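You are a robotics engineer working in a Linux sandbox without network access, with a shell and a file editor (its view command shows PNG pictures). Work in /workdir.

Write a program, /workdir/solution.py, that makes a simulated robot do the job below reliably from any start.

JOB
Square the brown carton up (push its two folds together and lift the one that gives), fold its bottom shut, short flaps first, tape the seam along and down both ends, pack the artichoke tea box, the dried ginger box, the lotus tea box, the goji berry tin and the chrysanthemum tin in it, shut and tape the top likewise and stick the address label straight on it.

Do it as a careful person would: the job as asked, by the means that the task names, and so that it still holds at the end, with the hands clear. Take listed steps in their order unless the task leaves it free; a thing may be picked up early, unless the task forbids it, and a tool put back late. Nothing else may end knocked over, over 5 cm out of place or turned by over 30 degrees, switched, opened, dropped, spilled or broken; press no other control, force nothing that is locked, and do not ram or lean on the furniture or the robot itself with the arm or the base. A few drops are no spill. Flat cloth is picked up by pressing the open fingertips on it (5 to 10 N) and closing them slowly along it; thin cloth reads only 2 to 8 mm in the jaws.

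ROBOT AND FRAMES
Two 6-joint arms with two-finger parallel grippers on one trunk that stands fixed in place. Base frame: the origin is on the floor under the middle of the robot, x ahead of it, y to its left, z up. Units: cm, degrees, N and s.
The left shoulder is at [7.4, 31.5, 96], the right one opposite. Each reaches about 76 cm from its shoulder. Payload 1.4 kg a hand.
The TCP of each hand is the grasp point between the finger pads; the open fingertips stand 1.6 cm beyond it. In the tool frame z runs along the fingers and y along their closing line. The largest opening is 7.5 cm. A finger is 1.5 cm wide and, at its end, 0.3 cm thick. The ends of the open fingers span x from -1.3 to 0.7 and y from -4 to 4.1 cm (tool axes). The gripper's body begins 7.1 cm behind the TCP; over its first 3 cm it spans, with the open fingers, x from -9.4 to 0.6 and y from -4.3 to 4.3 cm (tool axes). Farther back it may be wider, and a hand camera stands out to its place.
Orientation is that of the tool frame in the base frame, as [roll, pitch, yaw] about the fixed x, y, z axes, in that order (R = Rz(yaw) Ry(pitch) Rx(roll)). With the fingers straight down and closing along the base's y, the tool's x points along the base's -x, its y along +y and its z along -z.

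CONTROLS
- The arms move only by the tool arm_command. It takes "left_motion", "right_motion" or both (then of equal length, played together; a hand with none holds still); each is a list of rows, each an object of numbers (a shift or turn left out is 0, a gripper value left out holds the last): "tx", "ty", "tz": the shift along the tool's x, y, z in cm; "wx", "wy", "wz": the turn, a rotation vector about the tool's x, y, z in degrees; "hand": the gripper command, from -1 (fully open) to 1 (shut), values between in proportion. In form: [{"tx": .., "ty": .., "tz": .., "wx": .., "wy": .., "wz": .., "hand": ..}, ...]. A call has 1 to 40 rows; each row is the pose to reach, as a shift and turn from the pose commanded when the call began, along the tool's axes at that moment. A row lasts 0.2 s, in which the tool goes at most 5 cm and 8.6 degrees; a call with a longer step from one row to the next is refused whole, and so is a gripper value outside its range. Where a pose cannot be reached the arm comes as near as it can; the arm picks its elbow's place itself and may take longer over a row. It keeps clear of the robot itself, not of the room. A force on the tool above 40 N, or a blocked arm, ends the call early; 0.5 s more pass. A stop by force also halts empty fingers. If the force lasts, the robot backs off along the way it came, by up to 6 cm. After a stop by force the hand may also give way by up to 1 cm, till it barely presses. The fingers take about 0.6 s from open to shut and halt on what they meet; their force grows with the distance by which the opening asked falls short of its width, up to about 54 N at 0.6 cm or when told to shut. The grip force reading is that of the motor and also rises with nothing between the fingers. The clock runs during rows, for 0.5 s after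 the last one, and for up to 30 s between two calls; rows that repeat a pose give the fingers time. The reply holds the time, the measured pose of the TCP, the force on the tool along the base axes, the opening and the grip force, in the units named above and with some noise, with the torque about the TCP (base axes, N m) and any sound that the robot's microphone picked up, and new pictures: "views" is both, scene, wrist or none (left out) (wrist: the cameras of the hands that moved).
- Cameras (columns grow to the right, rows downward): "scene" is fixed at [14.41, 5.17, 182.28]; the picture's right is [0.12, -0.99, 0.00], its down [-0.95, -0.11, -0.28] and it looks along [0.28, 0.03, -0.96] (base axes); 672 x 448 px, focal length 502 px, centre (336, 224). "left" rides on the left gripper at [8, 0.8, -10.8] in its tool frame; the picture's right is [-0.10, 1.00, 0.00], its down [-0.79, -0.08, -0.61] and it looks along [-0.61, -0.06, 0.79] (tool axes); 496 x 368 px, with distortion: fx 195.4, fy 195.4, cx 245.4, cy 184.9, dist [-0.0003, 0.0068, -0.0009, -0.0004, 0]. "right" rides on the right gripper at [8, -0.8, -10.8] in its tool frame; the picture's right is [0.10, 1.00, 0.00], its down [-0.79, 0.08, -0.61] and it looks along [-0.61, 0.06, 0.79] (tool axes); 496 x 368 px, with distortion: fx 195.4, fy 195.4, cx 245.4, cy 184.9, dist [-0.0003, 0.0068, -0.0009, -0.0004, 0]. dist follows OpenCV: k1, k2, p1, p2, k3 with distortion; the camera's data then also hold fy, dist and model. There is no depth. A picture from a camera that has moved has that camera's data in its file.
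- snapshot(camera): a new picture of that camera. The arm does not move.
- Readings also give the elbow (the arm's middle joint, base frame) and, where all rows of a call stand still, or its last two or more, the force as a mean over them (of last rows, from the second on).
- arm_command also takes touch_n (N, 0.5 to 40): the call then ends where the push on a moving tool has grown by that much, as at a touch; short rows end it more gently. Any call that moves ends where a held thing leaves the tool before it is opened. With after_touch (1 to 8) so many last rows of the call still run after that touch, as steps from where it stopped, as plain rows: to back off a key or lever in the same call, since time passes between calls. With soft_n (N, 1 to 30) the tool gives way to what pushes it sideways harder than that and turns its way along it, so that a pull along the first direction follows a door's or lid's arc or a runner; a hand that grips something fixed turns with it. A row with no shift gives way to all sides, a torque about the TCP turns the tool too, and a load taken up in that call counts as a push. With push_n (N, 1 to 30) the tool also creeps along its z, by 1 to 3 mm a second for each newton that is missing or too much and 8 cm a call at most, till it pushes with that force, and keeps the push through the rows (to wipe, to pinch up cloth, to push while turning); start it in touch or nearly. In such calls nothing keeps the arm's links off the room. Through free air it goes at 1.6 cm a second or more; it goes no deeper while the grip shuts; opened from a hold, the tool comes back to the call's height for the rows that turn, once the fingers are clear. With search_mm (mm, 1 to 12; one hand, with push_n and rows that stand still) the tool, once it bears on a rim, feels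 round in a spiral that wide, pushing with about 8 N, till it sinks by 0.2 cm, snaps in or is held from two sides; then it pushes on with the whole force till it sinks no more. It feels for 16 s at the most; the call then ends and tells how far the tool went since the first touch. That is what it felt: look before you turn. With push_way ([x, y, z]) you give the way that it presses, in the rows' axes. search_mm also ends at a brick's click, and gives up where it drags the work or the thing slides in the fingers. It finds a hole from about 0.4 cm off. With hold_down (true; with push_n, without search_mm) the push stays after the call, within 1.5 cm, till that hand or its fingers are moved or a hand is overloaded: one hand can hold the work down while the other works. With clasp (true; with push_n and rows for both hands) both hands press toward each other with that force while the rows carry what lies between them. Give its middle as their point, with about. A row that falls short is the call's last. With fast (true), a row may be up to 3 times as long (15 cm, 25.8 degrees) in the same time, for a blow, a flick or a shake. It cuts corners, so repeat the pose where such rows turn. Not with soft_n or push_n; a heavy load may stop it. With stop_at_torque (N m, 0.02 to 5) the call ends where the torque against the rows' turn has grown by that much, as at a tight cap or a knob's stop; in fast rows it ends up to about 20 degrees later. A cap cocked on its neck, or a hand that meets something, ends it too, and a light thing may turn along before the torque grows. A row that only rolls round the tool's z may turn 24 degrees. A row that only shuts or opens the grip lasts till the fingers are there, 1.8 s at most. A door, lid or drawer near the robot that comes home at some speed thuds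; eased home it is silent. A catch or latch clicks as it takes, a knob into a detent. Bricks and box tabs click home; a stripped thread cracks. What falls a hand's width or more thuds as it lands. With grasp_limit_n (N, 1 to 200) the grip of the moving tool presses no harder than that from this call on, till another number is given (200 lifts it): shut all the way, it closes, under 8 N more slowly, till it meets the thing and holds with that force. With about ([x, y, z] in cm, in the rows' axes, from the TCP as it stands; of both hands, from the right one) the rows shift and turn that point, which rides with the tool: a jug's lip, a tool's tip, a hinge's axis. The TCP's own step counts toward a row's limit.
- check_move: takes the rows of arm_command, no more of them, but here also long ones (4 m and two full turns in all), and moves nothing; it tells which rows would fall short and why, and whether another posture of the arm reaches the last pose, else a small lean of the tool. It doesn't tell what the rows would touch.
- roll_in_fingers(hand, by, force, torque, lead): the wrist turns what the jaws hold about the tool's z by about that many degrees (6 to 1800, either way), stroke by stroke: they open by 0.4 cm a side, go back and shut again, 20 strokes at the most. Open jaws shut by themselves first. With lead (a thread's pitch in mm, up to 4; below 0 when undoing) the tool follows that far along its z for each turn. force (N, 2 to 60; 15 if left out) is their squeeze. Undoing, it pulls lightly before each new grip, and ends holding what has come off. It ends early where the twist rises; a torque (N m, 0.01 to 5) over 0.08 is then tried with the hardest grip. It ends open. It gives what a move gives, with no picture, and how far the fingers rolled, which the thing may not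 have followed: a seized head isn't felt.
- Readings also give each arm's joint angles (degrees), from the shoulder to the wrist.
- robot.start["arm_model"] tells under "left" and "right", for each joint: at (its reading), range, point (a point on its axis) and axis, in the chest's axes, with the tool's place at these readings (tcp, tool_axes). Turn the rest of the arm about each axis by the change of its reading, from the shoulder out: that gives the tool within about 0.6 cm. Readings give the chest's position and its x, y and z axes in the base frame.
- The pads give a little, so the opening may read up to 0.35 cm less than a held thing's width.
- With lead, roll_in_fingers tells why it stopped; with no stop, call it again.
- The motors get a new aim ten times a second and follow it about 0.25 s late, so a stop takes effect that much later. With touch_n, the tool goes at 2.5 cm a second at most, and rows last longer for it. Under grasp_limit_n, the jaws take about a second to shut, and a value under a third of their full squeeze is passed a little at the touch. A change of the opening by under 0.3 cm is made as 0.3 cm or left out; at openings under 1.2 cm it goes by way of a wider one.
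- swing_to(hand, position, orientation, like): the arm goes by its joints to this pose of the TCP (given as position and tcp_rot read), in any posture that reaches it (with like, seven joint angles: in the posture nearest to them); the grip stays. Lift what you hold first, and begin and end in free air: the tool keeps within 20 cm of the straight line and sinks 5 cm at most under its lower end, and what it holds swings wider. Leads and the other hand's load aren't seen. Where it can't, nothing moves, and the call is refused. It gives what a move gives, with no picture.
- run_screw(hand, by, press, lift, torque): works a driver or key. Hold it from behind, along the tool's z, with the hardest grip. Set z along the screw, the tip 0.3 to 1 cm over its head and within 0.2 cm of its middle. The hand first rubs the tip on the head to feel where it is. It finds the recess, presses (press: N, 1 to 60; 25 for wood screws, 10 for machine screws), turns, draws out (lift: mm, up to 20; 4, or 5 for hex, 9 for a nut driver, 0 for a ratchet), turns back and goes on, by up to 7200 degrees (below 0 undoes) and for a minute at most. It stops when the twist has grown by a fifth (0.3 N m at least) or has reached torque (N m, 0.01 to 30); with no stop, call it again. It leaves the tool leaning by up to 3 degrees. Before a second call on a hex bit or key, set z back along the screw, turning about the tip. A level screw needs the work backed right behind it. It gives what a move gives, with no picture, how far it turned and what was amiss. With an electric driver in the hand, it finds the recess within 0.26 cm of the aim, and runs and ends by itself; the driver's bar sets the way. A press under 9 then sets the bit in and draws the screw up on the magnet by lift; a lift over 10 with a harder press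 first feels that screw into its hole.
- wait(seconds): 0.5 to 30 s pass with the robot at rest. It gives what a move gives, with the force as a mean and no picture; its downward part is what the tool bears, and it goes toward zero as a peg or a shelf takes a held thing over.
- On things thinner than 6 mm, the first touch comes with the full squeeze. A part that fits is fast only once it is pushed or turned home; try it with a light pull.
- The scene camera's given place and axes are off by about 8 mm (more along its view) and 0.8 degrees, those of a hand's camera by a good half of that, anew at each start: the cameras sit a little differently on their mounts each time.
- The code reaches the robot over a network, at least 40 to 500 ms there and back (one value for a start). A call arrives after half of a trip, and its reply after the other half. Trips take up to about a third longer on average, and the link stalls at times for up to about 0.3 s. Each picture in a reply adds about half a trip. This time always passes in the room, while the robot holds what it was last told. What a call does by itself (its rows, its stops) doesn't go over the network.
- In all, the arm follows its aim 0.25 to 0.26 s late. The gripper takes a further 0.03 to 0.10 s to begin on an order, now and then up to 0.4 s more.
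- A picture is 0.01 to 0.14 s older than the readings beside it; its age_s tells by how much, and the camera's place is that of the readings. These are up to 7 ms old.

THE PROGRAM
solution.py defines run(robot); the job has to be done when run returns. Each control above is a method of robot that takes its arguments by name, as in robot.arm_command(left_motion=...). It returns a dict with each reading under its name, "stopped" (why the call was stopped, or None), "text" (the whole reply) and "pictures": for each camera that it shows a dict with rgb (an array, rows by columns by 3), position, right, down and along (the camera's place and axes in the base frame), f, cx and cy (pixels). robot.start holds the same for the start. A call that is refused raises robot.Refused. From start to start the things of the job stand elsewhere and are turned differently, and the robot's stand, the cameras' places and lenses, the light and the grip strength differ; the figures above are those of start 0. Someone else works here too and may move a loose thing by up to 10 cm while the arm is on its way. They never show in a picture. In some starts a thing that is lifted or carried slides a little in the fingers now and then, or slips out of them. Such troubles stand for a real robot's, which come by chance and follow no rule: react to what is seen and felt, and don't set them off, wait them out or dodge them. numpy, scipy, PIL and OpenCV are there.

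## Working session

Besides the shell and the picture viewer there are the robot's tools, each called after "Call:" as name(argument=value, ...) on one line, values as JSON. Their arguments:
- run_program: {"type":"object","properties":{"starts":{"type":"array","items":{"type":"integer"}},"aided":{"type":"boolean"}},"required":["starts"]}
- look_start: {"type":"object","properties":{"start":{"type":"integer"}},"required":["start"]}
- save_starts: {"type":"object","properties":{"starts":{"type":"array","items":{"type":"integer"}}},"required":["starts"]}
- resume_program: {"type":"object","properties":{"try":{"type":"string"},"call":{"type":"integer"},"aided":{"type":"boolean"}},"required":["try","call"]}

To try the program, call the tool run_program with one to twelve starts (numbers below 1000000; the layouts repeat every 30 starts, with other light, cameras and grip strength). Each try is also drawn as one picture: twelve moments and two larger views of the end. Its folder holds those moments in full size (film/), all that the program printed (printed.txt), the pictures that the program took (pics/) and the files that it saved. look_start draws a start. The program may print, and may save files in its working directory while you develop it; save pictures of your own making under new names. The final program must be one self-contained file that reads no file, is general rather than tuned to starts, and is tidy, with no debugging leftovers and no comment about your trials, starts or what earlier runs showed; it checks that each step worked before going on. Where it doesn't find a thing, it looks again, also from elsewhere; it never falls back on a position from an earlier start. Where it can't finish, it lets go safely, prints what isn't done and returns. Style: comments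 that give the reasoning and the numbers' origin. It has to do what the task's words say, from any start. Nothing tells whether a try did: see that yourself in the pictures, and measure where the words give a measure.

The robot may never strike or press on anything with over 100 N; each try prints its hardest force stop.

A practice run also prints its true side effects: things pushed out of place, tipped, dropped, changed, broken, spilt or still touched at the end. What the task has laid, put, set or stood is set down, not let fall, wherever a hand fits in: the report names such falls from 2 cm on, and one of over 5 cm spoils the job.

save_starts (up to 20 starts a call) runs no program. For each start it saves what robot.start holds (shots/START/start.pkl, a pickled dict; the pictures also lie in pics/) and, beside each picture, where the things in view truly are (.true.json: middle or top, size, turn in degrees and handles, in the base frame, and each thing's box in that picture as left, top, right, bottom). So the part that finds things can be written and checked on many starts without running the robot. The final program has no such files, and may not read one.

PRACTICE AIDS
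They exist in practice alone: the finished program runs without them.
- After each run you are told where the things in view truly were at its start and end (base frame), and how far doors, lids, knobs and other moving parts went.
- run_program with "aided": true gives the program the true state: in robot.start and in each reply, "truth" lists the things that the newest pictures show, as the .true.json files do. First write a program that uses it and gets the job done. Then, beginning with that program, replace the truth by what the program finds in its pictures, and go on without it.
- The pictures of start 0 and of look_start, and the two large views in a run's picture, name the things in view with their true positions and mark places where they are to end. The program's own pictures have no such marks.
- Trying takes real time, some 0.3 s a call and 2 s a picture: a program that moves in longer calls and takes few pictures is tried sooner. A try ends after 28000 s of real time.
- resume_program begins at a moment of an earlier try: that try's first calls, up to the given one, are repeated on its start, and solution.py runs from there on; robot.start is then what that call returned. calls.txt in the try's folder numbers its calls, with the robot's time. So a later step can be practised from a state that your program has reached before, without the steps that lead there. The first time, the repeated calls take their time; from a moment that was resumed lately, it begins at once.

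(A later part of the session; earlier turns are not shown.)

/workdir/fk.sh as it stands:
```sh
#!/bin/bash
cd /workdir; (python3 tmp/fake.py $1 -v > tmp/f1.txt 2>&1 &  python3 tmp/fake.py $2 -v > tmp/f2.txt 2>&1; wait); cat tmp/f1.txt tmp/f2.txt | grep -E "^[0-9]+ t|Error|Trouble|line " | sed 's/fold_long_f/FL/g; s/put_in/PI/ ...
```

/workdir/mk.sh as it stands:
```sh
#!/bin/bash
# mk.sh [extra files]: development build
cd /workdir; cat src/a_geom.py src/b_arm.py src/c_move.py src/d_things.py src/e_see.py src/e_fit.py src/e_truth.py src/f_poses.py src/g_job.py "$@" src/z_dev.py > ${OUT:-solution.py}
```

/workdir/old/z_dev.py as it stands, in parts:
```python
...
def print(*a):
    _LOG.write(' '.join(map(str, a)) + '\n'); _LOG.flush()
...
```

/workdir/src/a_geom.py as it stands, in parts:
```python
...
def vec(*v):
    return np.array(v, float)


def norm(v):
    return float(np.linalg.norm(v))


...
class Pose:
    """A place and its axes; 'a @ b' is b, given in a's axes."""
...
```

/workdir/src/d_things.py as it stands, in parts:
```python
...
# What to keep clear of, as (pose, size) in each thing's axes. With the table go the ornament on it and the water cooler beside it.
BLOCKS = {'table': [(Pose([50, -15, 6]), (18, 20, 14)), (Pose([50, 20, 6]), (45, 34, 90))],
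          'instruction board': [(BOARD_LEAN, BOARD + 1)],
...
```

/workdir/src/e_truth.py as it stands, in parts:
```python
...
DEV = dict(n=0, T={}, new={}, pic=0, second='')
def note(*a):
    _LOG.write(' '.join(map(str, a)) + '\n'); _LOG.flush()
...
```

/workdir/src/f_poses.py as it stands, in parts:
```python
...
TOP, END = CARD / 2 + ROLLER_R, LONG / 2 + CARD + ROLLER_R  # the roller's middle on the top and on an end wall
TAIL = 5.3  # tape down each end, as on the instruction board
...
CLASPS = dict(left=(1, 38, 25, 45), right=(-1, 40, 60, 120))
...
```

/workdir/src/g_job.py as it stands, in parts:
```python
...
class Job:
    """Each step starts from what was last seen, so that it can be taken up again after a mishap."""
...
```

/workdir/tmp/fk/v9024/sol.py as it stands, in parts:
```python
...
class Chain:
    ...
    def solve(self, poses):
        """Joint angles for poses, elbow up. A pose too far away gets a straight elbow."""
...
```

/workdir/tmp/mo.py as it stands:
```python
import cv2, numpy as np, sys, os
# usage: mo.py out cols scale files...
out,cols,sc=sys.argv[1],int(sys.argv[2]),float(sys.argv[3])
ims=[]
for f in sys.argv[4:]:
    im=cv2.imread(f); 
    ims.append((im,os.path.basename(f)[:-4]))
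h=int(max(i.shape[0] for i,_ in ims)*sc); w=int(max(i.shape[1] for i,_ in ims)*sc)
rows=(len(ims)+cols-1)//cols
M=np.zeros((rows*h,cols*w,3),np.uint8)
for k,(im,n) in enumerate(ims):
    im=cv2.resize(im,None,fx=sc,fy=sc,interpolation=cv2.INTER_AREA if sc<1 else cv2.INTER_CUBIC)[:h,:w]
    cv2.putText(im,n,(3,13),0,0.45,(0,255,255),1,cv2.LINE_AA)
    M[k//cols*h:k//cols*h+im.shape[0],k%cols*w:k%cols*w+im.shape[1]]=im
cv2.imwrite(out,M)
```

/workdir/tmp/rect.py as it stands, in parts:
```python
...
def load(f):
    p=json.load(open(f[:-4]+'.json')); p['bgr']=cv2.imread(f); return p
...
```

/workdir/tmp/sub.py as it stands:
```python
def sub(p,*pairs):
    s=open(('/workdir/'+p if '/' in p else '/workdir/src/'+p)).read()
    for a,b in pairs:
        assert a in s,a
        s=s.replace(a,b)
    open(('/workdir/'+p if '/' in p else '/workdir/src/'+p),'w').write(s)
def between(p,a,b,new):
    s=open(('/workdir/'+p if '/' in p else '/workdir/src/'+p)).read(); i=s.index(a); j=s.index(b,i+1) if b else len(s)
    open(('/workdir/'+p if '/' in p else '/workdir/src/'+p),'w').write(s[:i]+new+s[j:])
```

View /workdir/tmp/a.png

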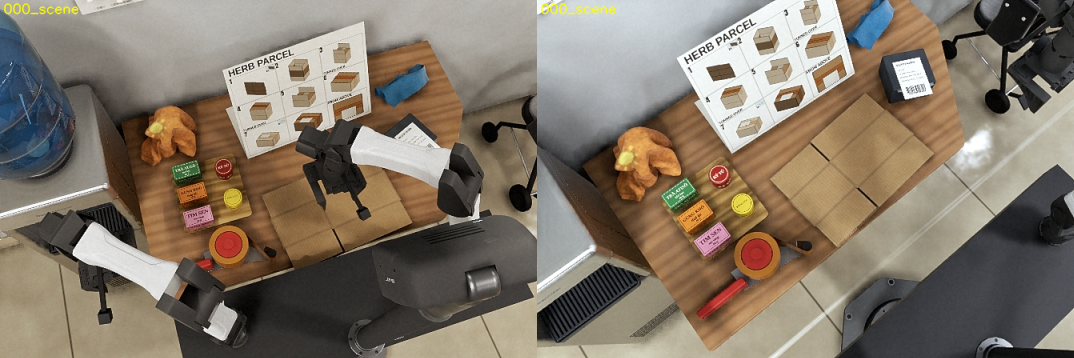

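```bash
cd /workdir; ls runs/030_start*/ -d; ls runs/029_start7/pics | head -20; python3 tmp/mo.py /workdir/tmp/a.png 3 0.9 $(ls runs/029_start7/pics/*left.png | head -3) $(ls runs/030_start7/pics/*left.png | head -3)
```

```text
runs/030_start0/
runs/030_start17/
runs/030_start2/
runs/030_start26/
runs/030_start7/
000_left.json
000_left.png
000_right.json
000_right.png
000_scene.json
000_scene.png
003_scene.json
003_scene.png
004_left.json
004_left.png
005_right.json
005_right.png
009_scene.json
009_scene.png
010_left.json
010_left.png
011_right.json
011_right.png
016_scene.json
016_scene.png
```

View /workdir/tmp/a.png

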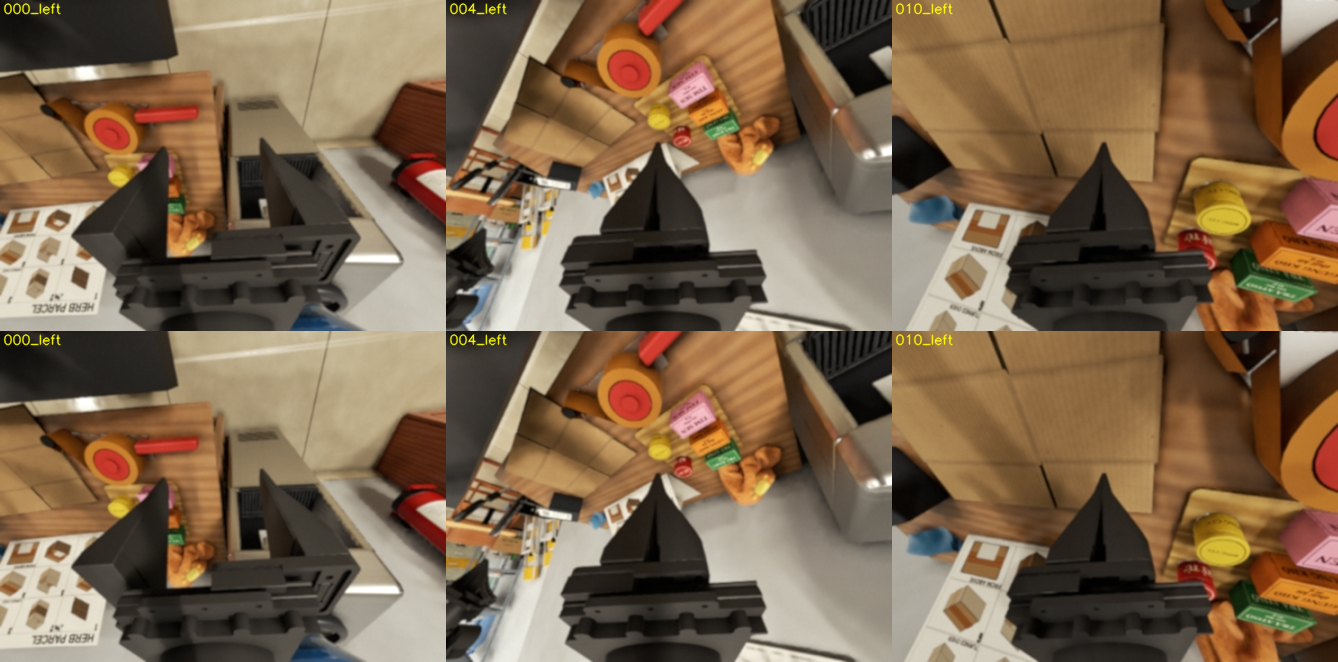

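```bash
cd /workdir; python3 - <<'E'
import json,numpy as np
def ray(f,u,v):
    c=json.load(open(f)); c=c.get('camera',c)
    d=np.array(c['along'])+np.array(c['right'])*(u-c['cx'])/c['f']+np.array(c['down'])*(v-c['cy'])/c['f']; return np.array(c['position']),d/np.linalg.norm(d)
def tri(*R):
    A=sum(np.eye(3)-np.outer(d,d) for p,d in R); b=sum((np.eye(3)-np.outer(d,d))@p for p,d in R); return np.linalg.solve(A,b).round(1)
S='runs/029_start7/pics/000_scene.json'; L='runs/029_start7/pics/004_left.json'
print('knob',tri(ray(S,195,161),ray(L,349,176)))
print('green box',tri(ray(S,234,213),ray(L,306,138)))
E
```

```text
knob [66.4 36.5 84.9]
green box [55.  31.4 77.2]
```

```bash
cd /workdir; cat > tmp/ed.py <<'E'
from sub import *
sub('d_things.py',
("""BLOCKS = {'table': [(Pose([50, -15, 6]), (18, 20, 14)), (Pose([50, 20, 6]), (45, 34, 90))],""",
"""BLOCKS = {'table': [(Pose([50, -15, 3]), (18, 20, 8)), (Pose([49, -12, 6]), (11, 12, 12)), (Pose([50, 20, 6]), (45, 34, 90))],"""))
E
cd tmp; python3 ed.py; cd ..
cat > tmp/var.py <<'E'
"""var.py 'START:code;code' ... -> appends per-start overrides to tmp/v.py (keyed on the left arm's start position)"""
import sys,pickle
V={}
for a in sys.argv[1:]:
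    n,code=a.split(':',1); s=pickle.load(open('/workdir/shots/%d/start.pkl'%int(n),'rb')); V[tuple(s['left_position']+s['right_position'])]=code
print('''
VARIANTS = %r
_steps = Job.steps
def _vsteps(self):
    here = vec(*DEV['start']['left_position'], *DEV['start']['right_position'])
    key = min(VARIANTS, key=lambda k: norm(here - k))
    if norm(here - key) < 1: note('variant', VARIANTS[key]); exec(VARIANTS[key], globals())
    return _steps(self)
Job.steps = _vsteps
'''%V)
E
cat > tmp/x1.py <<'E'

ATTEMPTS, LIMIT = 3, 950
def lean(L):
    global TAPE_LEFT
    TAPE_LEFT = [(END + 0.9, TOP, min(54, L - 16), 0, 0), (END + 0.9, -1, L - 8, 0, 0), (END, -1.2, L - 4, -4.5, 0), (END, 0.5 - TAIL, L, -4.5, 1), (END + 2.5, 0.5 - TAIL, L, 0, 0)]
def alt(): CLASPS['right'] = (-1, 56, 65, 0)
_check = Job.check_tape
def _lenient(self):
    ok = _check(self); note('tape ok', ok); return True
Job.check_tape = _lenient
E
python3 tmp/var.py '0:lean(68)' '7:lean(68);alt()' '17:lean(68)' '24:lean(68);alt()' '2:lean(76);alt()' '4:lean(76)' '18:lean(76)' '21:lean(76);alt()' '1:lean(84)' '19:lean(84);alt()' '26:lean(84);alt()' '13:lean(68)' > tmp/v.py
./mk.sh tmp/x1.py tmp/v.py;  ./fk.sh 7,4,1,24 13,21,19,26 700; grep -h -E "variant|place \(" tmp/f1.txt tmp/f2.txt | cut -c1-100 | tr '\n' ';'
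```

```text
7 t694 E 0.2 0.7 1.7 3.8 4.1 2.2 1.6 3.3 3.6 G 0.7 1.5 1.0 2.2 1.6 2.6 approachT:r.24x84x5=0.2 PF:l.11x11x6=-0.1 PF:r.24x84x5=0.2 PF:r.11x8x0=-0.4 PF:r.12x12x8=-0.7 overbend:l.11x11x6=-0.1 overbend:l.5x5x4=0.1 PI:l.11x11x6=0.2 approachT:l.j4=4.0 approachT:arms=1.2 stick_label:arms=-1.6
4 t698 E 0.8 0.8 1.7 3.5 4.1 2.2 1.0 4.2 3.6 G 0.7 1.7 1.0 2.2 1.5 2.0 PF:l.11x11x6=-0.0 PI:l.11x11x6=0.2 approachT:l.j4=3.9 lay_strip:arms=2.5 approachT:arms=1.5 stick_label:arms=-2.1
1 t693 E 1.6 1.7 1.9 3.5 4.2 2.4 1.1 4.3 3.6 G 0.5 1.6 1.0 2.1 1.7 1.3 PI:l.11x11x6=0.0 approachT:l.j4=4.0 reach_forT:l.j4=3.8 lay_strip:arms=2.7 approachT:arms=1.6 stick_label:arms=-2.1
24 t704 E 3.0 3.0 2.0 5.2 4.3 2.4 2.7 3.5 3.2 G 0.9 2.4 0.9 2.5 1.5 4.6 approachT:l.j4=3.6 reach_forT:l.j4=3.8 approachT:arms=1.3 stick_label:arms=-0.9
13 t690 E 1.5 0.6 1.5 3.4 4.1 2.1 2.0 3.3 3.6 G 0.7 1.7 1.0 2.2 1.4 3.3 PI:l.11x11x6=0.2 reach_forT:l.j4=3.8 approachT:arms=1.3 stick_label:arms=-0.9
21 t689 E 0.8 0.7 1.9 4.3 4.3 2.4 1.5 3.9 3.1 G 0.5 1.8 1.0 2.2 1.6 1.4 PF:l.11x11x6=0.0 PF:r.11x8x0=0.4 PI:l.11x11x6=0.2 reach_forT:l.j4=3.9 approachT:arms=1.5 stick_label:arms=-2.1
19 t695 E 2.7 3.0 2.0 5.2 4.2 2.4 1.1 3.5 3.7 G 0.9 1.7 1.0 2.0 1.7 2.9 PI:l.11x11x6=0.5 approachT:arms=1.2 stick_label:arms=-1.6
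26 t700 E 3.0 3.0 2.0 5.2 4.3 2.4 1.1 3.4 3.4 G 0.7 1.6 1.0 2.2 1.5 5.8 PI:l.11x11x6=0.2 approachT:arms=1.3 stick_label:arms=-0.9
place (33.3 3.4 -1.1) ease 0.2;place (43.2 1.2 -1.7) ease 0.7;place (42.3 2.0 -37.5) ease 1.7;place (47.0 -3.0 -14.4) ease 2.2;place (41.6 1.5 -36.8) ease 1.6;place (33.3 0.8 2.2) ease 0.8;place (43.4 -2.1 0.5) ease 0.8;place (42.4 1.7 -38.0) ease 1.7;place (47.1 -3.0 -13.9) ease 2.2;place (40.3 1.6 -34.2) ease 1.0;place (34.7 4.1 -5.3) ease 1.6;place (44.9 0.9 -16.6) ease 1.7;place (43.1 2.1 -38.8) ease 1.9;place (49.1 -2.9 -18.0) ease 2.4;place (41.0 2.0 -34.5) ease 1.1;place (39.9 -5.6 -10.0) ease 3.0;place (46.5 -7.7 -17.8) ease 3.0;place (43.7 1.9 -40.6) ease 2.0;place (49.7 -3.1 -18.0) ease 2.4;place (42.9 3.9 -37.5) ease 2.7;place (35.8 3.7 -2.9) ease 1.5;place (40.7 3.2 19.5) ease 0.6;place (42.6 1.7 -36.4) ease 1.5;place (46.5 -3.6 -16.6) ease 2.1;place (41.5 4.0 -35.5) ease 2.0;place (34.2 5.6 -1.6) ease 0.8;place (43.3 3.7 -0.7) ease 0.7;place (41.7 3.8 -35.6) ease 1.9;place (46.0 -2.7 -18.0) ease 2.4;place (40.3 5.2 -31.1) ease 1.5;place (38.4 -2.8 -8.2) ease 2.7;place (46.0 -5.0 -20.5) ease 3.0;place (43.7 1.9 -40.6) ease 2.0;place (49.7 -3.1 -18.0) ease 2.4;place (42.6 0.1 -40.6) ease 1.1;place (41.0 -5.1 -6.3) ease 3.0;place (49.0 -6.4 -11.3) ease 3.0;place (43.7 1.9 -40.6) ease 2.0;place (49.7 -3.1 -18.0) ease 2.4;place (42.2 1.1 -41.0) ease 1.1;
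```

Call:
run_program(starts=[0,7,17,24,2,4,18,21,1,19,26,13], aided=true)

```text
start 0: the program ran to its end; ended at 516 s after 332 calls; force stops 0; side effects: hp tea is still touched; picture: runs/031_start0/film.png
truly, at the start (base frame, cm): brown carton middle [44.8, 3.5, 74.2], turned -79.0 degrees; artichoke tea box middle [65.2, 36.1, 76.8], turned -91.0 degrees; brown carton inside top [40.4, 2.6, 81.8], turned -79.0 degrees; dried ginger box middle [57.9, 36.2, 76.8], turned -91.0 degrees; lotus tea box middle [50.5, 36.3, 76.8], turned -91.0 degrees; goji berry tin middle [62.9, 25.4, 76.8], turned -91.0 degrees; chrysanthemum tin middle [52.9, 25.5, 76.8], turned -91.0 degrees; address label middle [55.8, -31.3, 81.5], turned -77.0 degrees; brown carton right bottom flap middle [40.1, -16.4, 74.4], turned to -0.0 degrees (shut 90.0, open 0.0); brown carton back bottom flap middle [39.0, -13.0, 75.1], turned to 0.0 degrees (shut 90.0, open 0.0); label feeder middle [58.3, -30.7, 77.7], turned -77.0 degrees; red tape gun middle [39.3, 34.0, 76.9], turned -90.0 degrees; brown carton back wall middle [47.7, -11.2, 75.1], turned to 178.0 degrees (shut 90.0, open 0.0)
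truly, at the end (base frame, cm): brown carton middle [47.9, 0.0, 79.2], turned -127.0 degrees; artichoke tea box middle [65.7, 34.2, 81.6], turned -87.0 degrees; brown carton inside top [41.8, 4.7, 74.8], turned -127.0 degrees; dried ginger box middle [41.6, -2.4, 76.7], turned 50.0 degrees; lotus tea box middle [47.3, 7.0, 76.7], turned 55.0 degrees; goji berry tin middle [35.7, 1.1, 76.7], turned 134.0 degrees; chrysanthemum tin middle [38.6, 5.6, 76.3], turned 60.0 degrees; address label middle [55.8, -31.3, 81.5], turned -77.0 degrees; herb order board middle [58.0, 31.2, 74.4], turned -91.0 degrees; orange baby t-shirt middle [80.0, 38.7, 77.2], its own corners (two of the hem, then the upper outer ends) [[74.8, 35.3, 74.2], [78.5, 37.3, 74.2], [88.1, 33.7, 74.6], [76.3, 47.7, 74.1]], the middle of its top edge [88.0, 43.5, 74.7], 25% lying open; red tape gun middle [38.9, 36.0, 76.9], turned -106.0 degrees; brown carton left wall middle [48.4, 13.4, 79.2], turned to 88.5 degrees (shut 90.0, open 0.0); brown carton left top flap middle [48.4, 13.4, 87.7], turned to 1.2 degrees (shut 90.0, open 0.0); brown carton right top flap middle [34.8, -4.4, 87.7], turned to -1.5 degrees (shut 90.0, open 0.0); brown carton left bottom flap middle [46.2, 10.3, 74.5], turned to 89.7 degrees (shut 90.0, open 0.0); water cooler cold paddle middle [64.4, 75.5, 80.1], turned to -0.0 degrees (shut 0.0, open 22.0)
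truly, parts that move: brown carton right bottom flap turns from 90 (shut) to 0 (open) degrees: -0 at the start, -0 to 130.8 on the way, 89.7 at the end; brown carton back bottom flap turns from 90 (shut) to 0 (open) degrees: 0 at the start, -22.3 to 90.3 on the way, 90 at the end; brown carton back wall turns from 90 (shut) to 0 (open) degrees: 178 at the start, 45 to 178 on the way, 91.5 at the end; brown carton left bottom flap turns from 90 (shut) to 0 (open) degrees: 0 at the start, 0 to 125.7 on the way, 89.7 at the end; brown carton left wall turns from 90 (shut) to 0 (open) degrees: 2 at the start, 2 to 116.2 on the way, 88.5 at the end; brown carton right wall turns from 90 (shut) to 0 (open) degrees: 2 at the start, 2 to 135 on the way, 88.5 at the end; brown carton left top flap turns from 90 (shut) to 0 (open) degrees: 0 at the start, 0 to 3.4 on the way, 1.2 at the end; brown carton back top flap turns from 90 (shut) to 0 (open) degrees: 0 at the start, -0.5 to 2.1 on the way, -0.5 at the end

start 7: the program ran to its end; ended at 803 s after 439 calls; force stops 0; side effects: hp label is still touched; picture: runs/031_start7/film.png
truly, at the start (base frame, cm): brown carton middle [31.1, 0.5, 74.2], turned -84.0 degrees; artichoke tea box middle [55.0, 31.5, 76.8], turned -90.0 degrees; brown carton inside top [26.6, 0.0, 81.8], turned -84.0 degrees; dried ginger box middle [47.6, 31.5, 76.8], turned -90.0 degrees; lotus tea box middle [40.2, 31.5, 76.8], turned -90.0 degrees; goji berry tin middle [52.8, 20.7, 76.8], turned -90.0 degrees; chrysanthemum tin middle [42.8, 20.7, 76.8], turned -90.0 degrees; address label middle [41.8, -35.3, 81.5], turned -66.0 degrees; brown carton front bottom flap middle [22.2, -0.5, 74.2], turned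 to 0.0 degrees (shut 90.0, open 0.0); brown carton left wall middle [30.7, 4.0, 74.8], turned to 2.0 degrees (shut 90.0, open 0.0); brown carton left bottom flap middle [22.3, 3.1, 74.8], turned to 0.0 degrees (shut 90.0, open 0.0); brown carton back wall middle [32.6, -14.4, 75.1], turned to 178.0 degrees (shut 90.0, open 0.0); brown carton back bottom flap middle [23.8, -15.4, 75.1], turned to 0.0 degrees (shut 90.0, open 0.0); brown carton front top flap middle [39.9, 1.4, 74.2], turned to 0.0 degrees (shut 90.0, open 0.0); brown carton left top flap middle [39.2, 4.9, 74.8], turned to 0.0 degrees (shut 90.0, open 0.0); brown carton back top flap middle [41.5, -13.5, 75.1], turned to 0.0 degrees (shut 90.0, open 0.0)
truly, at the end (base frame, cm): brown carton middle [47.0, -2.7, 79.2], turned -131.0 degrees; address label middle [43.7, 0.4, 92.8], turned -44.0 degrees; brown carton left top flap middle [46.2, 8.2, 83.9], turned to 90.0 degrees (shut 90.0, open 0.0); brown carton front top flap middle [44.2, -0.2, 84.3], turned to 90.3 degrees (shut 90.0, open 0.0); brown carton right top flap middle [36.8, -3.1, 83.9], turned to 90.0 degrees (shut 90.0, open 0.0); brown carton back top flap middle [38.7, 5.3, 84.3], turned to 90.3 degrees (shut 90.0, open 0.0); brown carton left wall middle [48.8, 11.0, 79.2], turned to 92.4 degrees (shut 90.0, open 0.0); brown carton right wall middle [34.1, -5.9, 79.2], turned to 92.4 degrees (shut 90.0, open 0.0); brown carton back wall middle [35.9, 7.8, 79.2], turned to 87.6 degrees (shut 90.0, open 0.0); carton leaflet middle [66.5, -7.2, 87.3], turned -85.0 degrees; herb order board middle [47.8, 26.5, 74.4], turned -90.0 degrees; red tape gun middle [29.6, 30.1, 76.9], turned -89.0 degrees; label feeder middle [44.2, -34.3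, 77.7], turned -66.0 degrees; orange baby t-shirt middle [70.0, 33.7, 77.2], its own corners (two of the hem, then the upper outer ends) [[64.8, 30.3, 74.2], [68.5, 32.3, 74.2], [78.1, 28.7, 74.6], [66.3, 42.8, 74.1]], the middle of its top edge [78.0, 38.5, 74.7], 25% lying open
truly, parts that move: brown carton front bottom flap turns from 90 (shut) to 0 (open) degrees: 0 at the start, -0.1 to 90.3 on the way, 90 at the end; brown carton left wall turns from 90 (shut) to 0 (open) degrees: 2 at the start, 2 to 135 on the way, 92.4 at the end; brown carton left bottom flap turns from 90 (shut) to 0 (open) degrees: 0 at the start, 0 to 128.6 on the way, 89.7 at the end; brown carton back wall turns from 90 (shut) to 0 (open) degrees: 178 at the start, 45 to 178 on the way, 87.6 at the end; brown carton back bottom flap turns from 90 (shut) to 0 (open) degrees: 0 at the start, -20.2 to 90.3 on the way, 90 at the end; brown carton front top flap turns from 90 (shut) to 0 (open) degrees: 0 at the start, -17.5 to 90.3 on the way, 90.3 at the end; brown carton left top flap turns from 90 (shut) to 0 (open) degrees: 0 at the start, -2.4 to 130.1 on the way, 90 at the end; brown carton back top flap turns from 90 (shut) to 0 (open) degrees: 0 at the start, -0.5 to 90.3 on the way, 90.3 at the end

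start 17: the program ran to its end; ended at 951 s after 588 calls; force stops 0; side effects: hp label on the floor; picture: runs/031_start17/film.png
truly, at the start (base frame, cm): brown carton middle [41.7, -3.0, 74.2], turned -88.0 degrees; artichoke tea box middle [60.0, 26.5, 76.8], turned -90.0 degrees; brown carton inside top [37.3, -3.2, 81.8], turned -88.0 degrees; dried ginger box middle [52.6, 26.5, 76.8], turned -90.0 degrees; lotus tea box middle [45.2, 26.5, 76.8], turned -90.0 degrees; goji berry tin middle [57.8, 15.7, 76.8], turned -90.0 degrees; chrysanthemum tin middle [47.8, 15.7, 76.8], turned -90.0 degrees; address label middle [45.3, -36.8, 81.5], turned -85.0 degrees; label feeder middle [47.9, -36.6, 77.7], turned -85.0 degrees; brown carton right bottom flap middle [34.0, -21.9, 74.4], turned to -0.0 degrees (shut 90.0, open 0.0); brown carton back bottom flap middle [33.5, -18.4, 75.1], turned to 0.0 degrees (shut 90.0, open 0.0); brown carton right wall middle [42.5, -21.6, 74.4], turned to 2.0 degrees (shut 90.0, open 0.0); water cooler cool paddle middle [59.3, 54.5, 80.1], turned to -0.0 degrees (shut 0.0, open 22.0); water cooler cold paddle middle [59.3, 65.5, 80.1], turned to -0.0 degrees (shut 0.0, open 22.0); brown carton back wall middle [42.3, -18.0, 75.1], turned to 178.0 degrees (shut 90.0, open 0.0); red tape gun middle [34.3, 25.3, 76.9], turned -90.0 degrees
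truly, at the end (base frame, cm): brown carton middle [51.3, -10.8, 79.2], turned -126.0 degrees; address label middle [36.3, -44.7, 0.0], turned 141.0 degrees; red tape gun middle [37.5, 28.3, 77.0], turned -105.0 degrees; label feeder middle [47.9, -36.6, 77.7], turned -85.0 degrees; brown carton right wall middle [38.7, -15.1, 79.2], turned to 92.1 degrees (shut 90.0, open 0.0); brown carton right top flap middle [41.1, -12.1, 83.9], turned to 90.0 degrees (shut 90.0, open 0.0); water cooler cool paddle middle [59.3, 54.5, 80.1], turned to -0.0 degrees (shut 0.0, open 22.0)
truly, parts that move: brown carton right bottom flap turns from 90 (shut) to 0 (open) degrees: -0 at the start, -0 to 132.1 on the way, 89.7 at the end; brown carton back bottom flap turns from 90 (shut) to 0 (open) degrees: 0 at the start, -21.4 to 90.3 on the way, 90 at the end; brown carton right wall turns from 90 (shut) to 0 (open) degrees: 2 at the start, 2 to 135 on the way, 92.1 at the end; water cooler cool paddle turns from 0 (shut) to 22 (open) degrees: -0 at the start, -0 to -0 on the way, -0 at the end; water cooler cold paddle turns from 0 (shut) to 22 (open) degrees: -0 at the start, -0 to -0 on the way, -0 at the end; brown carton back wall turns from 90 (shut) to 0 (open) degrees: 178 at the start, 45 to 178 on the way, 87.9 at the end; brown carton back top flap turns from 90 (shut) to 0 (open) degrees: 0 at the start, -1.3 to 90.3 on the way, 90.3 at the end; brown carton left wall turns from 90 (shut) to 0 (open) degrees: 2 at the start, 2 to 120.9 on the way, 92.1 at the end

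start 24: the program ran to its end; ended at 934 s after 534 calls; force stops 0; side effects: none; picture: runs/031_start24/film.png
truly, at the start (base frame, cm): artichoke tea box middle [64.9, 40.9, 76.8], turned -90.0 degrees; brown carton inside top [36.6, 0.9, 81.8], turned -94.0 degrees; dried ginger box middle [57.5, 40.9, 76.8], turned -90.0 degrees; lotus tea box middle [50.1, 40.9, 76.8], turned -90.0 degrees; goji berry tin middle [62.7, 30.1, 76.8], turned -90.0 degrees; chrysanthemum tin middle [52.7, 30.1, 76.8], turned -90.0 degrees; address label middle [54.9, -32.1, 81.5], turned -94.0 degrees; brown carton right bottom flap middle [31.3, -17.3, 74.4], turned to -0.0 degrees (shut 90.0, open 0.0); brown carton right wall middle [39.8, -17.8, 74.4], turned to 2.0 degrees (shut 90.0, open 0.0); brown carton back bottom flap middle [31.2, -13.7, 75.1], turned to 0.0 degrees (shut 90.0, open 0.0); brown carton back wall middle [40.0, -14.3, 75.1], turned to 178.0 degrees (shut 90.0, open 0.0); label feeder middle [57.5, -32.2, 77.7], turned -94.0 degrees; brown carton back top flap middle [48.9, -14.9, 75.1], turned to 0.0 degrees (shut 90.0, open 0.0); red tape gun middle [39.3, 29.0, 76.9], turned -90.0 degrees; water cooler cool paddle middle [64.4, 59.5, 80.1], turned to -0.0 degrees (shut 0.0, open 22.0); water cooler cold paddle middle [64.4, 70.5, 80.1], turned to -0.0 degrees (shut 0.0, open 22.0)
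truly, at the end (base frame, cm): brown carton middle [53.0, -1.0, 79.2], turned -119.0 degrees; address label middle [48.8, 1.2, 84.5], turned -28.0 degrees; brown carton front top flap middle [49.6, 0.8, 84.3], turned to 90.3 degrees (shut 90.0, open 0.0); brown carton left top flap middle [49.8, 9.2, 83.9], turned to 90.0 degrees (shut 90.0, open 0.0); brown carton back top flap middle [42.9, 4.7, 84.3], turned to 90.3 degrees (shut 90.0, open 0.0); brown carton right top flap middle [42.7, -3.7, 83.9], turned to 90.0 degrees (shut 90.0, open 0.0); brown carton left wall middle [51.7, 12.5, 79.2], turned to 90.3 degrees (shut 90.0, open 0.0); brown carton back wall middle [39.6, 6.5, 79.2], turned to 89.7 degrees (shut 90.0, open 0.0); brown carton right wall middle [40.9, -7.0, 79.2], turned to 90.3 degrees (shut 90.0, open 0.0); carton leaflet middle [77.2, 0.7, 87.3], turned -89.0 degrees; red tape gun middle [37.5, 33.6, 76.9], turned -124.0 degrees; herb order board middle [57.7, 35.9, 74.4], turned -90.0 degrees; label feeder middle [57.6, -32.3, 77.7], turned -93.0 degrees; orange baby t-shirt middle [80.0, 33.7, 77.2], its own corners (two of the hem, then the upper outer ends) [[74.8, 30.3, 74.2], [78.5, 32.3, 74.2], [88.1, 28.7, 74.6], [76.3, 42.7, 74.1]], the middle of its top edge [88.0, 38.5, 74.7], 25% lying open
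truly, parts that move: brown carton right bottom flap turns from 90 (shut) to 0 (open) degrees: -0 at the start, -1.2 to 133.6 on the way, 89.7 at the end; brown carton right wall turns from 90 (shut) to 0 (open) degrees: 2 at the start, 2 to 135 on the way, 90.3 at the end; brown carton back bottom flap turns from 90 (shut) to 0 (open) degrees: 0 at the start, -21.2 to 90.3 on the way, 90 at the end; brown carton back wall turns from 90 (shut) to 0 (open) degrees: 178 at the start, 45 to 178 on the way, 89.7 at the end; brown carton back top flap turns from 90 (shut) to 0 (open) degrees: 0 at the start, -0.3 to 90.3 on the way, 90.3 at the end; water cooler cool paddle turns from 0 (shut) to 22 (open) degrees: -0 at the start, -0 to -0 on the way, -0 at the end; water cooler cold paddle turns from 0 (shut) to 22 (open) degrees: -0 at the start, -0 to -0 on the way, -0 at the end; brown carton left bottom flap turns from 90 (shut) to 0 (open) degrees: 0 at the start, 0 to 125.7 on the way, 89.7 at the end

start 2: the program ran to its end; ended at 423 s after 259 calls; force stops 1, the hardest at 40 N; side effects: none; picture: runs/031_start2/film.png
truly, at the start (base frame, cm): brown carton middle [41.8, 1.0, 74.2], turned -90.0 degrees; artichoke tea box middle [49.6, 37.0, 76.8], turned -5.0 degrees; brown carton inside top [37.3, 1.0, 81.8], turned -90.0 degrees; dried ginger box middle [49.0, 29.6, 76.8], turned -5.0 degrees; lotus tea box middle [48.4, 22.2, 76.8], turned -5.0 degrees; goji berry tin middle [60.2, 33.9, 76.8], turned -5.0 degrees; chrysanthemum tin middle [59.4, 23.9, 76.8], turned -5.0 degrees; address label middle [52.7, -31.5, 81.5], turned -90.0 degrees; brown carton back bottom flap middle [32.9, -14.0, 75.1], turned to 0.0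 degrees (shut 90.0, open 0.0); brown carton front bottom flap middle [32.9, 1.0, 74.2], turned to 0.0 degrees (shut 90.0, open 0.0); brown carton back wall middle [41.8, -14.0, 75.1], turned to 178.0 degrees (shut 90.0, open 0.0); brown carton left bottom flap middle [33.3, 4.5, 74.8], turned to 0.0 degrees (shut 90.0, open 0.0); brown carton left wall middle [41.8, 4.5, 74.8], turned to 2.0 degrees (shut 90.0, open 0.0); brown carton back top flap middle [50.7, -14.0, 75.1], turned to 0.0 degrees (shut 90.0, open 0.0); brown carton front top flap middle [50.7, 1.0, 74.2], turned to 0.0 degrees (shut 90.0, open 0.0); brown carton left top flap middle [50.3, 4.5, 74.8], turned to 0.0 degrees (shut 90.0, open 0.0)
truly, at the end (base frame, cm): brown carton middle [36.5, 0.7, 89.5], turned -130.0 degrees; artichoke tea box middle [49.6, 37.0, 76.8], turned -5.0 degrees; brown carton inside top [39.9, -2.2, 81.9], turned -130.0 degrees; dried ginger box middle [49.0, 29.6, 76.8], turned -5.0 degrees; lotus tea box middle [48.4, 22.2, 76.8], turned -5.0 degrees; goji berry tin middle [60.2, 33.9, 76.8], turned -5.0 degrees; chrysanthemum tin middle [59.4, 23.9, 76.8], turned -5.0 degrees; address label middle [52.7, -31.5, 81.5], turned -90.0 degrees; red tape gun middle [35.2, 29.6, 76.9], turned -90.0 degrees; brown carton left top flap middle [36.9, 14.4, 81.8], turned to 1.2 degrees (shut 90.0, open 0.0); water cooler cool paddle middle [59.4, 59.5, 80.1], turned to -0.0 degrees (shut 0.0, open 22.0); label feeder middle [55.3, -31.5, 77.7], turned -90.0 degrees; brown carton front top flap middle [29.7, 6.4, 89.4], turned to 1.3 degrees (shut 90.0, open 0.0); brown carton right wall middle [29.2, -8.1, 81.9], turned to 87.6 degrees (shut 90.0, open 0.0); herb order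 board middle [54.0, 29.4, 74.4], turned -5.0 degrees
truly, parts that move: brown carton back bottom flap turns from 90 (shut) to 0 (open) degrees: 0 at the start, -21.6 to 90.3 on the way, 90.2 at the end; brown carton front bottom flap turns from 90 (shut) to 0 (open) degrees: 0 at the start, -0.9 to 90.3 on the way, 90.2 at the end; brown carton back wall turns from 90 (shut) to 0 (open) degrees: 178 at the start, 45 to 178 on the way, 92.4 at the end; brown carton left bottom flap turns from 90 (shut) to 0 (open) degrees: 0 at the start, 0 to 127.7 on the way, 89.9 at the end; brown carton left wall turns from 90 (shut) to 0 (open) degrees: 2 at the start, 2 to 135 on the way, 87.6 at the end; brown carton back top flap turns from 90 (shut) to 0 (open) degrees: 0 at the start, -0.3 to 4.6 on the way, 1.1 at the end; brown carton front top flap turns from 90 (shut) to 0 (open) degrees: 0 at the start, 0 to 5.4 on the way, 1.3 at the end; brown carton left top flap turns from 90 (shut) to 0 (open) degrees: 0 at the start, 0 to 1.9 on the way, 1.2 at the end

start 4: the program ran to its end; ended at 839 s after 540 calls; force stops 0; side effects: hp label is still touched; picture: runs/031_start4/film.png
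truly, at the start (base frame, cm): brown carton middle [33.2, 0.4, 74.2], turned -82.0 degrees; artichoke tea box middle [55.2, 30.5, 76.8], turned -88.0 degrees; brown carton inside top [28.8, -0.2, 81.8], turned -82.0 degrees; dried ginger box middle [47.8, 30.3, 76.8], turned -88.0 degrees; lotus tea box middle [40.4, 30.1, 76.8], turned -88.0 degrees; goji berry tin middle [53.3, 19.7, 76.8], turned -88.0 degrees; chrysanthemum tin middle [43.3, 19.4, 76.8], turned -88.0 degrees; address label middle [46.9, -31.6, 81.5], turned -98.0 degrees; brown carton left bottom flap middle [24.3, 2.7, 74.8], turned to 0.0 degrees (shut 90.0, open 0.0); brown carton front bottom flap middle [24.4, -0.8, 74.2], turned to 0.0 degrees (shut 90.0, open 0.0); brown carton left wall middle [32.7, 3.9, 74.8], turned to 2.0 degrees (shut 90.0, open 0.0); brown carton back bottom flap middle [26.5, -15.7, 75.1], turned to 0.0 degrees (shut 90.0, open 0.0); brown carton back wall middle [35.3, -14.4, 75.1], turned to 178.0 degrees (shut 90.0, open 0.0); brown carton left top flap middle [41.1, 5.1, 74.8], turned to 0.0 degrees (shut 90.0, open 0.0); brown carton front top flap middle [42.0, 1.6, 74.2], turned to 0.0 degrees (shut 90.0, open 0.0); brown carton back top flap middle [44.1, -13.2, 75.1], turned to 0.0 degrees (shut 90.0, open 0.0)
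truly, at the end (base frame, cm): brown carton middle [45.5, -2.7, 79.2], turned -130.0 degrees; address label middle [26.9, -41.5, 101.0], turned 37.0 degrees; red tape gun middle [29.8, 29.6, 76.9], turned -90.0 degrees; label feeder middle [49.4, -32.0, 77.7], turned -98.0 degrees; herb order board middle [48.1, 25.6, 74.4], turned -90.0 degrees; brown carton back top flap middle [36.5, 4.6, 84.3], turned to 90.2 degrees (shut 90.0, open 0.0); brown carton back wall middle [33.6, 7.0, 79.2], turned to 90.7 degrees (shut 90.0, open 0.0); brown carton left top flap middle [44.2, 7.8, 83.9], turned to 90.0 degrees (shut 90.0, open 0.0); water cooler cool paddle middle [54.4, 59.5, 80.1], turned to -0.0 degrees (shut 0.0, open 22.0); brown carton left wall middle [46.6, 10.8, 79.2], turned to 89.3 degrees (shut 90.0, open 0.0); brown carton right wall middle [32.4, -6.5, 79.2], turned to 89.3 degrees (shut 90.0, open 0.0); brown carton right top flap middle [34.8, -3.5, 83.9], turned to 90.0 degrees (shut 90.0, open 0.0)
truly, parts that move: brown carton left bottom flap turns from 90 (shut) to 0 (open) degrees: 0 at the start, 0 to 124 on the way, 89.7 at the end; brown carton front bottom flap turns from 90 (shut) to 0 (open) degrees: 0 at the start, -0.4 to 90.3 on the way, 90 at the end; brown carton left wall turns from 90 (shut) to 0 (open) degrees: 2 at the start, 2 to 135 on the way, 89.3 at the end; brown carton back bottom flap turns from 90 (shut) to 0 (open) degrees: 0 at the start, -20.1 to 90.3 on the way, 90 at the end; brown carton back wall turns from 90 (shut) to 0 (open) degrees: 178 at the start, 45 to 178 on the way, 90.7 at the end; brown carton left top flap turns from 90 (shut) to 0 (open) degrees: 0 at the start, -2.1 to 125.9 on the way, 90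 at the end; brown carton front top flap turns from 90 (shut) to 0 (open) degrees: 0 at the start, -17.7 to 90.3 on the way, 90.3 at the end; brown carton back top flap turns from 90 (shut) to 0 (open) degrees: 0 at the start, -1.3 to 90.3 on the way, 90.2 at the end

start 18: the program ran to its end; ended at 605 s after 357 calls; force stops 0; side effects: none; picture: runs/031_start18/film.png
truly, at the start (base frame, cm): brown carton middle [48.4, -0.9, 74.2], turned -85.0 degrees; artichoke tea box middle [70.0, 31.5, 76.8], turned -90.0 degrees; brown carton inside top [44.0, -1.3, 81.8], turned -85.0 degrees; dried ginger box middle [62.6, 31.5, 76.8], turned -90.0 degrees; lotus tea box middle [55.2, 31.5, 76.8], turned -90.0 degrees; goji berry tin middle [67.8, 20.7, 76.8], turned -90.0 degrees; chrysanthemum tin middle [57.8, 20.7, 76.8], turned -90.0 degrees; address label middle [56.6, -35.2, 81.5], turned -116.0 degrees; brown carton right bottom flap middle [41.6, -20.1, 74.4], turned to -0.0 degrees (shut 90.0, open 0.0); brown carton back bottom flap middle [40.9, -16.6, 75.1], turned to 0.0 degrees (shut 90.0, open 0.0); label feeder middle [58.9, -36.3, 77.7], turned -116.0 degrees; red tape gun middle [44.3, 29.0, 76.9], turned -90.0 degrees; brown carton back wall middle [49.8, -15.9, 75.1], turned to 178.0 degrees (shut 90.0, open 0.0); water cooler cool paddle middle [69.4, 59.5, 80.1], turned to -0.0 degrees (shut 0.0, open 22.0)
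truly, at the end (base frame, cm): brown carton middle [50.8, -4.7, 79.2], turned -130.0 degrees; artichoke tea box middle [71.2, 29.6, 76.8], turned -99.0 degrees; brown carton inside top [44.9, 0.2, 74.8], turned -130.0 degrees; dried ginger box middle [44.2, -6.8, 76.7], turned -131.0 degrees; lotus tea box middle [50.9, 2.6, 76.7], turned -126.0 degrees; goji berry tin middle [38.7, -3.4, 76.7], turned 122.0 degrees; chrysanthemum tin middle [41.8, 1.5, 76.4], turned -151.0 degrees; address label middle [56.6, -35.2, 81.5], turned -116.0 degrees; herb order board middle [62.7, 26.3, 74.4], turned -90.0 degrees; orange baby t-shirt middle [85.0, 33.7, 77.2], its own corners (two of the hem, then the upper outer ends) [[79.8, 30.3, 74.2], [83.5, 32.3, 74.2], [93.1, 28.7, 74.6], [81.3, 42.7, 74.1]], the middle of its top edge [93.0, 38.5, 74.7], 25% lying open; red tape gun middle [46.5, 29.5, 76.9], turned -125.0 degrees; water cooler cool paddle middle [69.4, 59.5, 80.1], turned to -0.0 degrees (shut 0.0, open 22.0); brown carton left wall middle [51.8, 8.6, 79.2], turned to 87.4 degrees (shut 90.0, open 0.0); brown carton left top flap middle [51.8, 8.5, 87.7], turned to 1.2 degrees (shut 90.0, open 0.0); brown carton right top flap middle [37.5, -8.7, 87.7], turned to -1.4 degrees (shut 90.0, open 0.0); brown carton left bottom flap middle [49.5, 5.5, 74.5], turned to 89.7 degrees (shut 90.0, open 0.0)
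truly, parts that move: brown carton right bottom flap turns from 90 (shut) to 0 (open) degrees: -0 at the start, -0 to 132.3 on the way, 89.7 at the end; brown carton back bottom flap turns from 90 (shut) to 0 (open) degrees: 0 at the start, -21.6 to 90.3 on the way, 90 at the end; brown carton back wall turns from 90 (shut) to 0 (open) degrees: 178 at the start, 45 to 178 on the way, 92.6 at the end; water cooler cool paddle turns from 0 (shut) to 22 (open) degrees: -0 at the start, -0 to -0 on the way, -0 at the end; brown carton left wall turns from 90 (shut) to 0 (open) degrees: 2 at the start, 2 to 95 on the way, 87.4 at the end; brown carton back top flap turns from 90 (shut) to 0 (open) degrees: 0 at the start, -0.7 to 4 on the way, -0.7 at the end; brown carton left top flap turns from 90 (shut) to 0 (open) degrees: 0 at the start, 0 to 1.5 on the way, 1.2 at the end; brown carton left bottom flap turns from 90 (shut) to 0 (open) degrees: 0 at the start, -0.1 to 122.4 on the way, 89.7 at the end

start 21: the program ran to its end; ended at 769 s after 492 calls; force stops 0; side effects: hp label is still touched; picture: runs/031_start21/film.png
truly, at the start (base frame, cm): brown carton middle [36.4, 4.1, 74.2], turned -84.0 degrees; artichoke tea box middle [55.0, 36.5, 76.8], turned -90.0 degrees; brown carton inside top [32.0, 3.7, 81.8], turned -84.0 degrees; dried ginger box middle [47.6, 36.5, 76.8], turned -90.0 degrees; lotus tea box middle [40.2, 36.5, 76.8], turned -90.0 degrees; goji berry tin middle [52.8, 25.7, 76.8], turned -90.0 degrees; chrysanthemum tin middle [42.8, 25.7, 76.8], turned -90.0 degrees; address label middle [44.5, -27.7, 81.5], turned -93.0 degrees; brown carton front bottom flap middle [27.6, 3.2, 74.2], turned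 to 0.0 degrees (shut 90.0, open 0.0); brown carton left bottom flap middle [27.6, 6.8, 74.8], turned to 0.0 degrees (shut 90.0, open 0.0); brown carton back bottom flap middle [29.1, -11.7, 75.1], turned to 0.0 degrees (shut 90.0, open 0.0); brown carton left wall middle [36.1, 7.6, 74.8], turned to 2.0 degrees (shut 90.0, open 0.0); brown carton back wall middle [37.9, -10.8, 75.1], turned to 178.0 degrees (shut 90.0, open 0.0); brown carton left top flap middle [44.5, 8.4, 74.8], turned to 0.0 degrees (shut 90.0, open 0.0); brown carton front top flap middle [45.3, 5.0, 74.2], turned to 0.0 degrees (shut 90.0, open 0.0); brown carton back top flap middle [46.7, -9.9, 75.1], turned to 0.0 degrees (shut 90.0, open 0.0)
truly, at the end (base frame, cm): brown carton middle [47.5, 2.2, 79.2], turned -125.0 degrees; address label middle [30.6, -25.4, 79.9], turned -15.0 degrees; label feeder middle [47.2, -27.8, 77.7], turned -93.0 degrees; red tape gun middle [29.8, 34.6, 76.9], turned -89.0 degrees; brown carton right wall middle [34.7, -2.7, 79.2], turned to 89.2 degrees (shut 90.0, open 0.0); brown carton right top flap middle [36.9, 0.5, 83.9], turned to 90.0 degrees (shut 90.0, open 0.0); brown carton back top flap middle [37.9, 8.6, 84.3], turned to 90.3 degrees (shut 90.0, open 0.0); brown carton back wall middle [34.8, 10.8, 79.2], turned to 90.8 degrees (shut 90.0, open 0.0); herb order board middle [47.8, 31.5, 74.4], turned -90.0 degrees; brown carton left top flap middle [45.4, 12.5, 83.9], turned to 90.0 degrees (shut 90.0, open 0.0); brown carton left wall middle [47.5, 15.7, 79.2], turned to 89.2 degrees (shut 90.0, open 0.0); brown carton front top flap middle [44.3, 4.4, 84.3], turned to 90.3 degrees (shut 90.0, open 0.0); blue napkin middle [65.1, -37.8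, 75.8], its own corners [[69.7, -37.8, 74.1], [69.7, -45.5, 76.3], [58.4, -31.6, 74.1], [67.3, -28.6, 74.1]], 19% lying open; carton leaflet middle [66.4, -5.5, 87.3], turned -86.0 degrees
truly, parts that move: brown carton front bottom flap turns from 90 (shut) to 0 (open) degrees: 0 at the start, 0 to 90.3 on the way, 90 at the end; brown carton left bottom flap turns from 90 (shut) to 0 (open) degrees: 0 at the start, 0 to 128.7 on the way, 89.7 at the end; brown carton back bottom flap turns from 90 (shut) to 0 (open) degrees: 0 at the start, -21.7 to 90.3 on the way, 90 at the end; brown carton left wall turns from 90 (shut) to 0 (open) degrees: 2 at the start, 2 to 114.3 on the way, 89.2 at the end; brown carton back wall turns from 90 (shut) to 0 (open) degrees: 178 at the start, 45 to 178 on the way, 90.8 at the end; brown carton left top flap turns from 90 (shut) to 0 (open) degrees: 0 at the start, -2.8 to 127.5 on the way, 90 at the end; brown carton front top flap turns from 90 (shut) to 0 (open) degrees: 0 at the start, -19.2 to 90.3 on the way, 90.3 at the end; brown carton back top flap turns from 90 (shut) to 0 (open) degrees: 0 at the start, 0 to 90.3 on the way, 90.3 at the end

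start 1: the program ran to its end; ended at 883 s after 512 calls; force stops 0; side effects: hp label is still touched; picture: runs/031_start1/film.png
truly, at the start (base frame, cm): brown carton middle [36.8, 4.4, 74.2], turned -75.0 degrees; artichoke tea box middle [60.1, 35.8, 76.8], turned -89.0 degrees; brown carton inside top [32.5, 3.2, 81.8], turned -75.0 degrees; dried ginger box middle [52.7, 35.7, 76.8], turned -89.0 degrees; lotus tea box middle [45.3, 35.5, 76.8], turned -89.0 degrees; goji berry tin middle [58.2, 25.0, 76.8], turned -89.0 degrees; chrysanthemum tin middle [48.2, 24.8, 76.8], turned -89.0 degrees; address label middle [47.1, -29.7, 81.5], turned -127.0 degrees; label feeder middle [49.2, -31.3, 77.7], turned -127.0 degrees; brown carton right bottom flap middle [33.5, -15.7, 74.4], turned to -0.0 degrees (shut 90.0, open 0.0); red tape gun middle [34.3, 34.0, 76.9], turned -90.0 degrees; brown carton back bottom flap middle [32.2, -12.4, 75.1], turned to 0.0 degrees (shut 90.0, open 0.0); brown carton right wall middle [41.7, -13.5, 74.4], turned to 2.0 degrees (shut 90.0, open 0.0); brown carton back wall middle [40.8, -10.1, 75.1], turned to 178.0 degrees (shut 90.0, open 0.0); brown carton back top flap middle [49.3, -7.7, 75.1], turned to 0.0 degrees (shut 90.0, open 0.0)
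truly, at the end (base frame, cm): brown carton middle [46.6, -0.6, 79.2], turned -125.0 degrees; address label middle [35.9, -21.9, 81.2], turned -105.0 degrees; brown carton right wall middle [33.8, -5.2, 79.2], turned to 89.8 degrees (shut 90.0, open 0.0); brown carton right top flap middle [36.0, -2.1, 83.9], turned to 90.0 degrees (shut 90.0, open 0.0); label feeder middle [49.2, -31.3, 77.7], turned -127.0 degrees; brown carton front top flap middle [43.4, 1.7, 84.3], turned to 90.3 degrees (shut 90.0, open 0.0); red tape gun middle [34.0, 32.7, 76.9], turned -89.0 degrees; brown carton back top flap middle [37.1, 6.1, 84.3], turned to 90.3 degrees (shut 90.0, open 0.0); brown carton back wall middle [34.0, 8.3, 79.2], turned to 90.2 degrees (shut 90.0, open 0.0); brown carton left top flap middle [44.5, 9.9, 83.9], turned to 90.0 degrees (shut 90.0, open 0.0); brown carton left wall middle [46.7, 13.0, 79.2], turned to 89.8 degrees (shut 90.0, open 0.0); herb order board middle [53.0, 30.7, 74.4], turned -89.0 degrees; carton leaflet middle [71.1, -5.0, 87.3], turned -96.0 degrees; blue napkin middle [70.1, -37.8, 75.8], its own corners [[74.8, -37.8, 74.1], [74.7, -45.5, 76.3], [63.4, -31.6, 74.1], [72.3, -28.5, 74.1]], 19% lying open
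truly, parts that move: brown carton right bottom flap turns from 90 (shut) to 0 (open) degrees: -0 at the start, -0 to 133.1 on the way, 89.7 at the end; brown carton back bottom flap turns from 90 (shut) to 0 (open) degrees: 0 at the start, -21.5 to 90.3 on the way, 90 at the end; brown carton right wall turns from 90 (shut) to 0 (open) degrees: 2 at the start, 2 to 135 on the way, 89.8 at the end; brown carton back wall turns from 90 (shut) to 0 (open) degrees: 178 at the start, 45 to 178 on the way, 90.2 at the end; brown carton back top flap turns from 90 (shut) to 0 (open) degrees: 0 at the start, -1.6 to 90.3 on the way, 90.3 at the end; brown carton left wall turns from 90 (shut) to 0 (open) degrees: 2 at the start, 2 to 121.6 on the way, 89.8 at the end; brown carton left top flap turns from 90 (shut) to 0 (open) degrees: 0 at the start, -6.1 to 108.1 on the way, 90 at the end; brown carton front top flap turns from 90 (shut) to 0 (open) degrees: 0 at the start, -17.5 to 90.3 on the way, 90.3 at the end

start 19: the program ran to its end; ended at 212 s after 149 calls; force stops 1, the hardest at 40 N; side effects: none; picture: runs/031_start19/film.png
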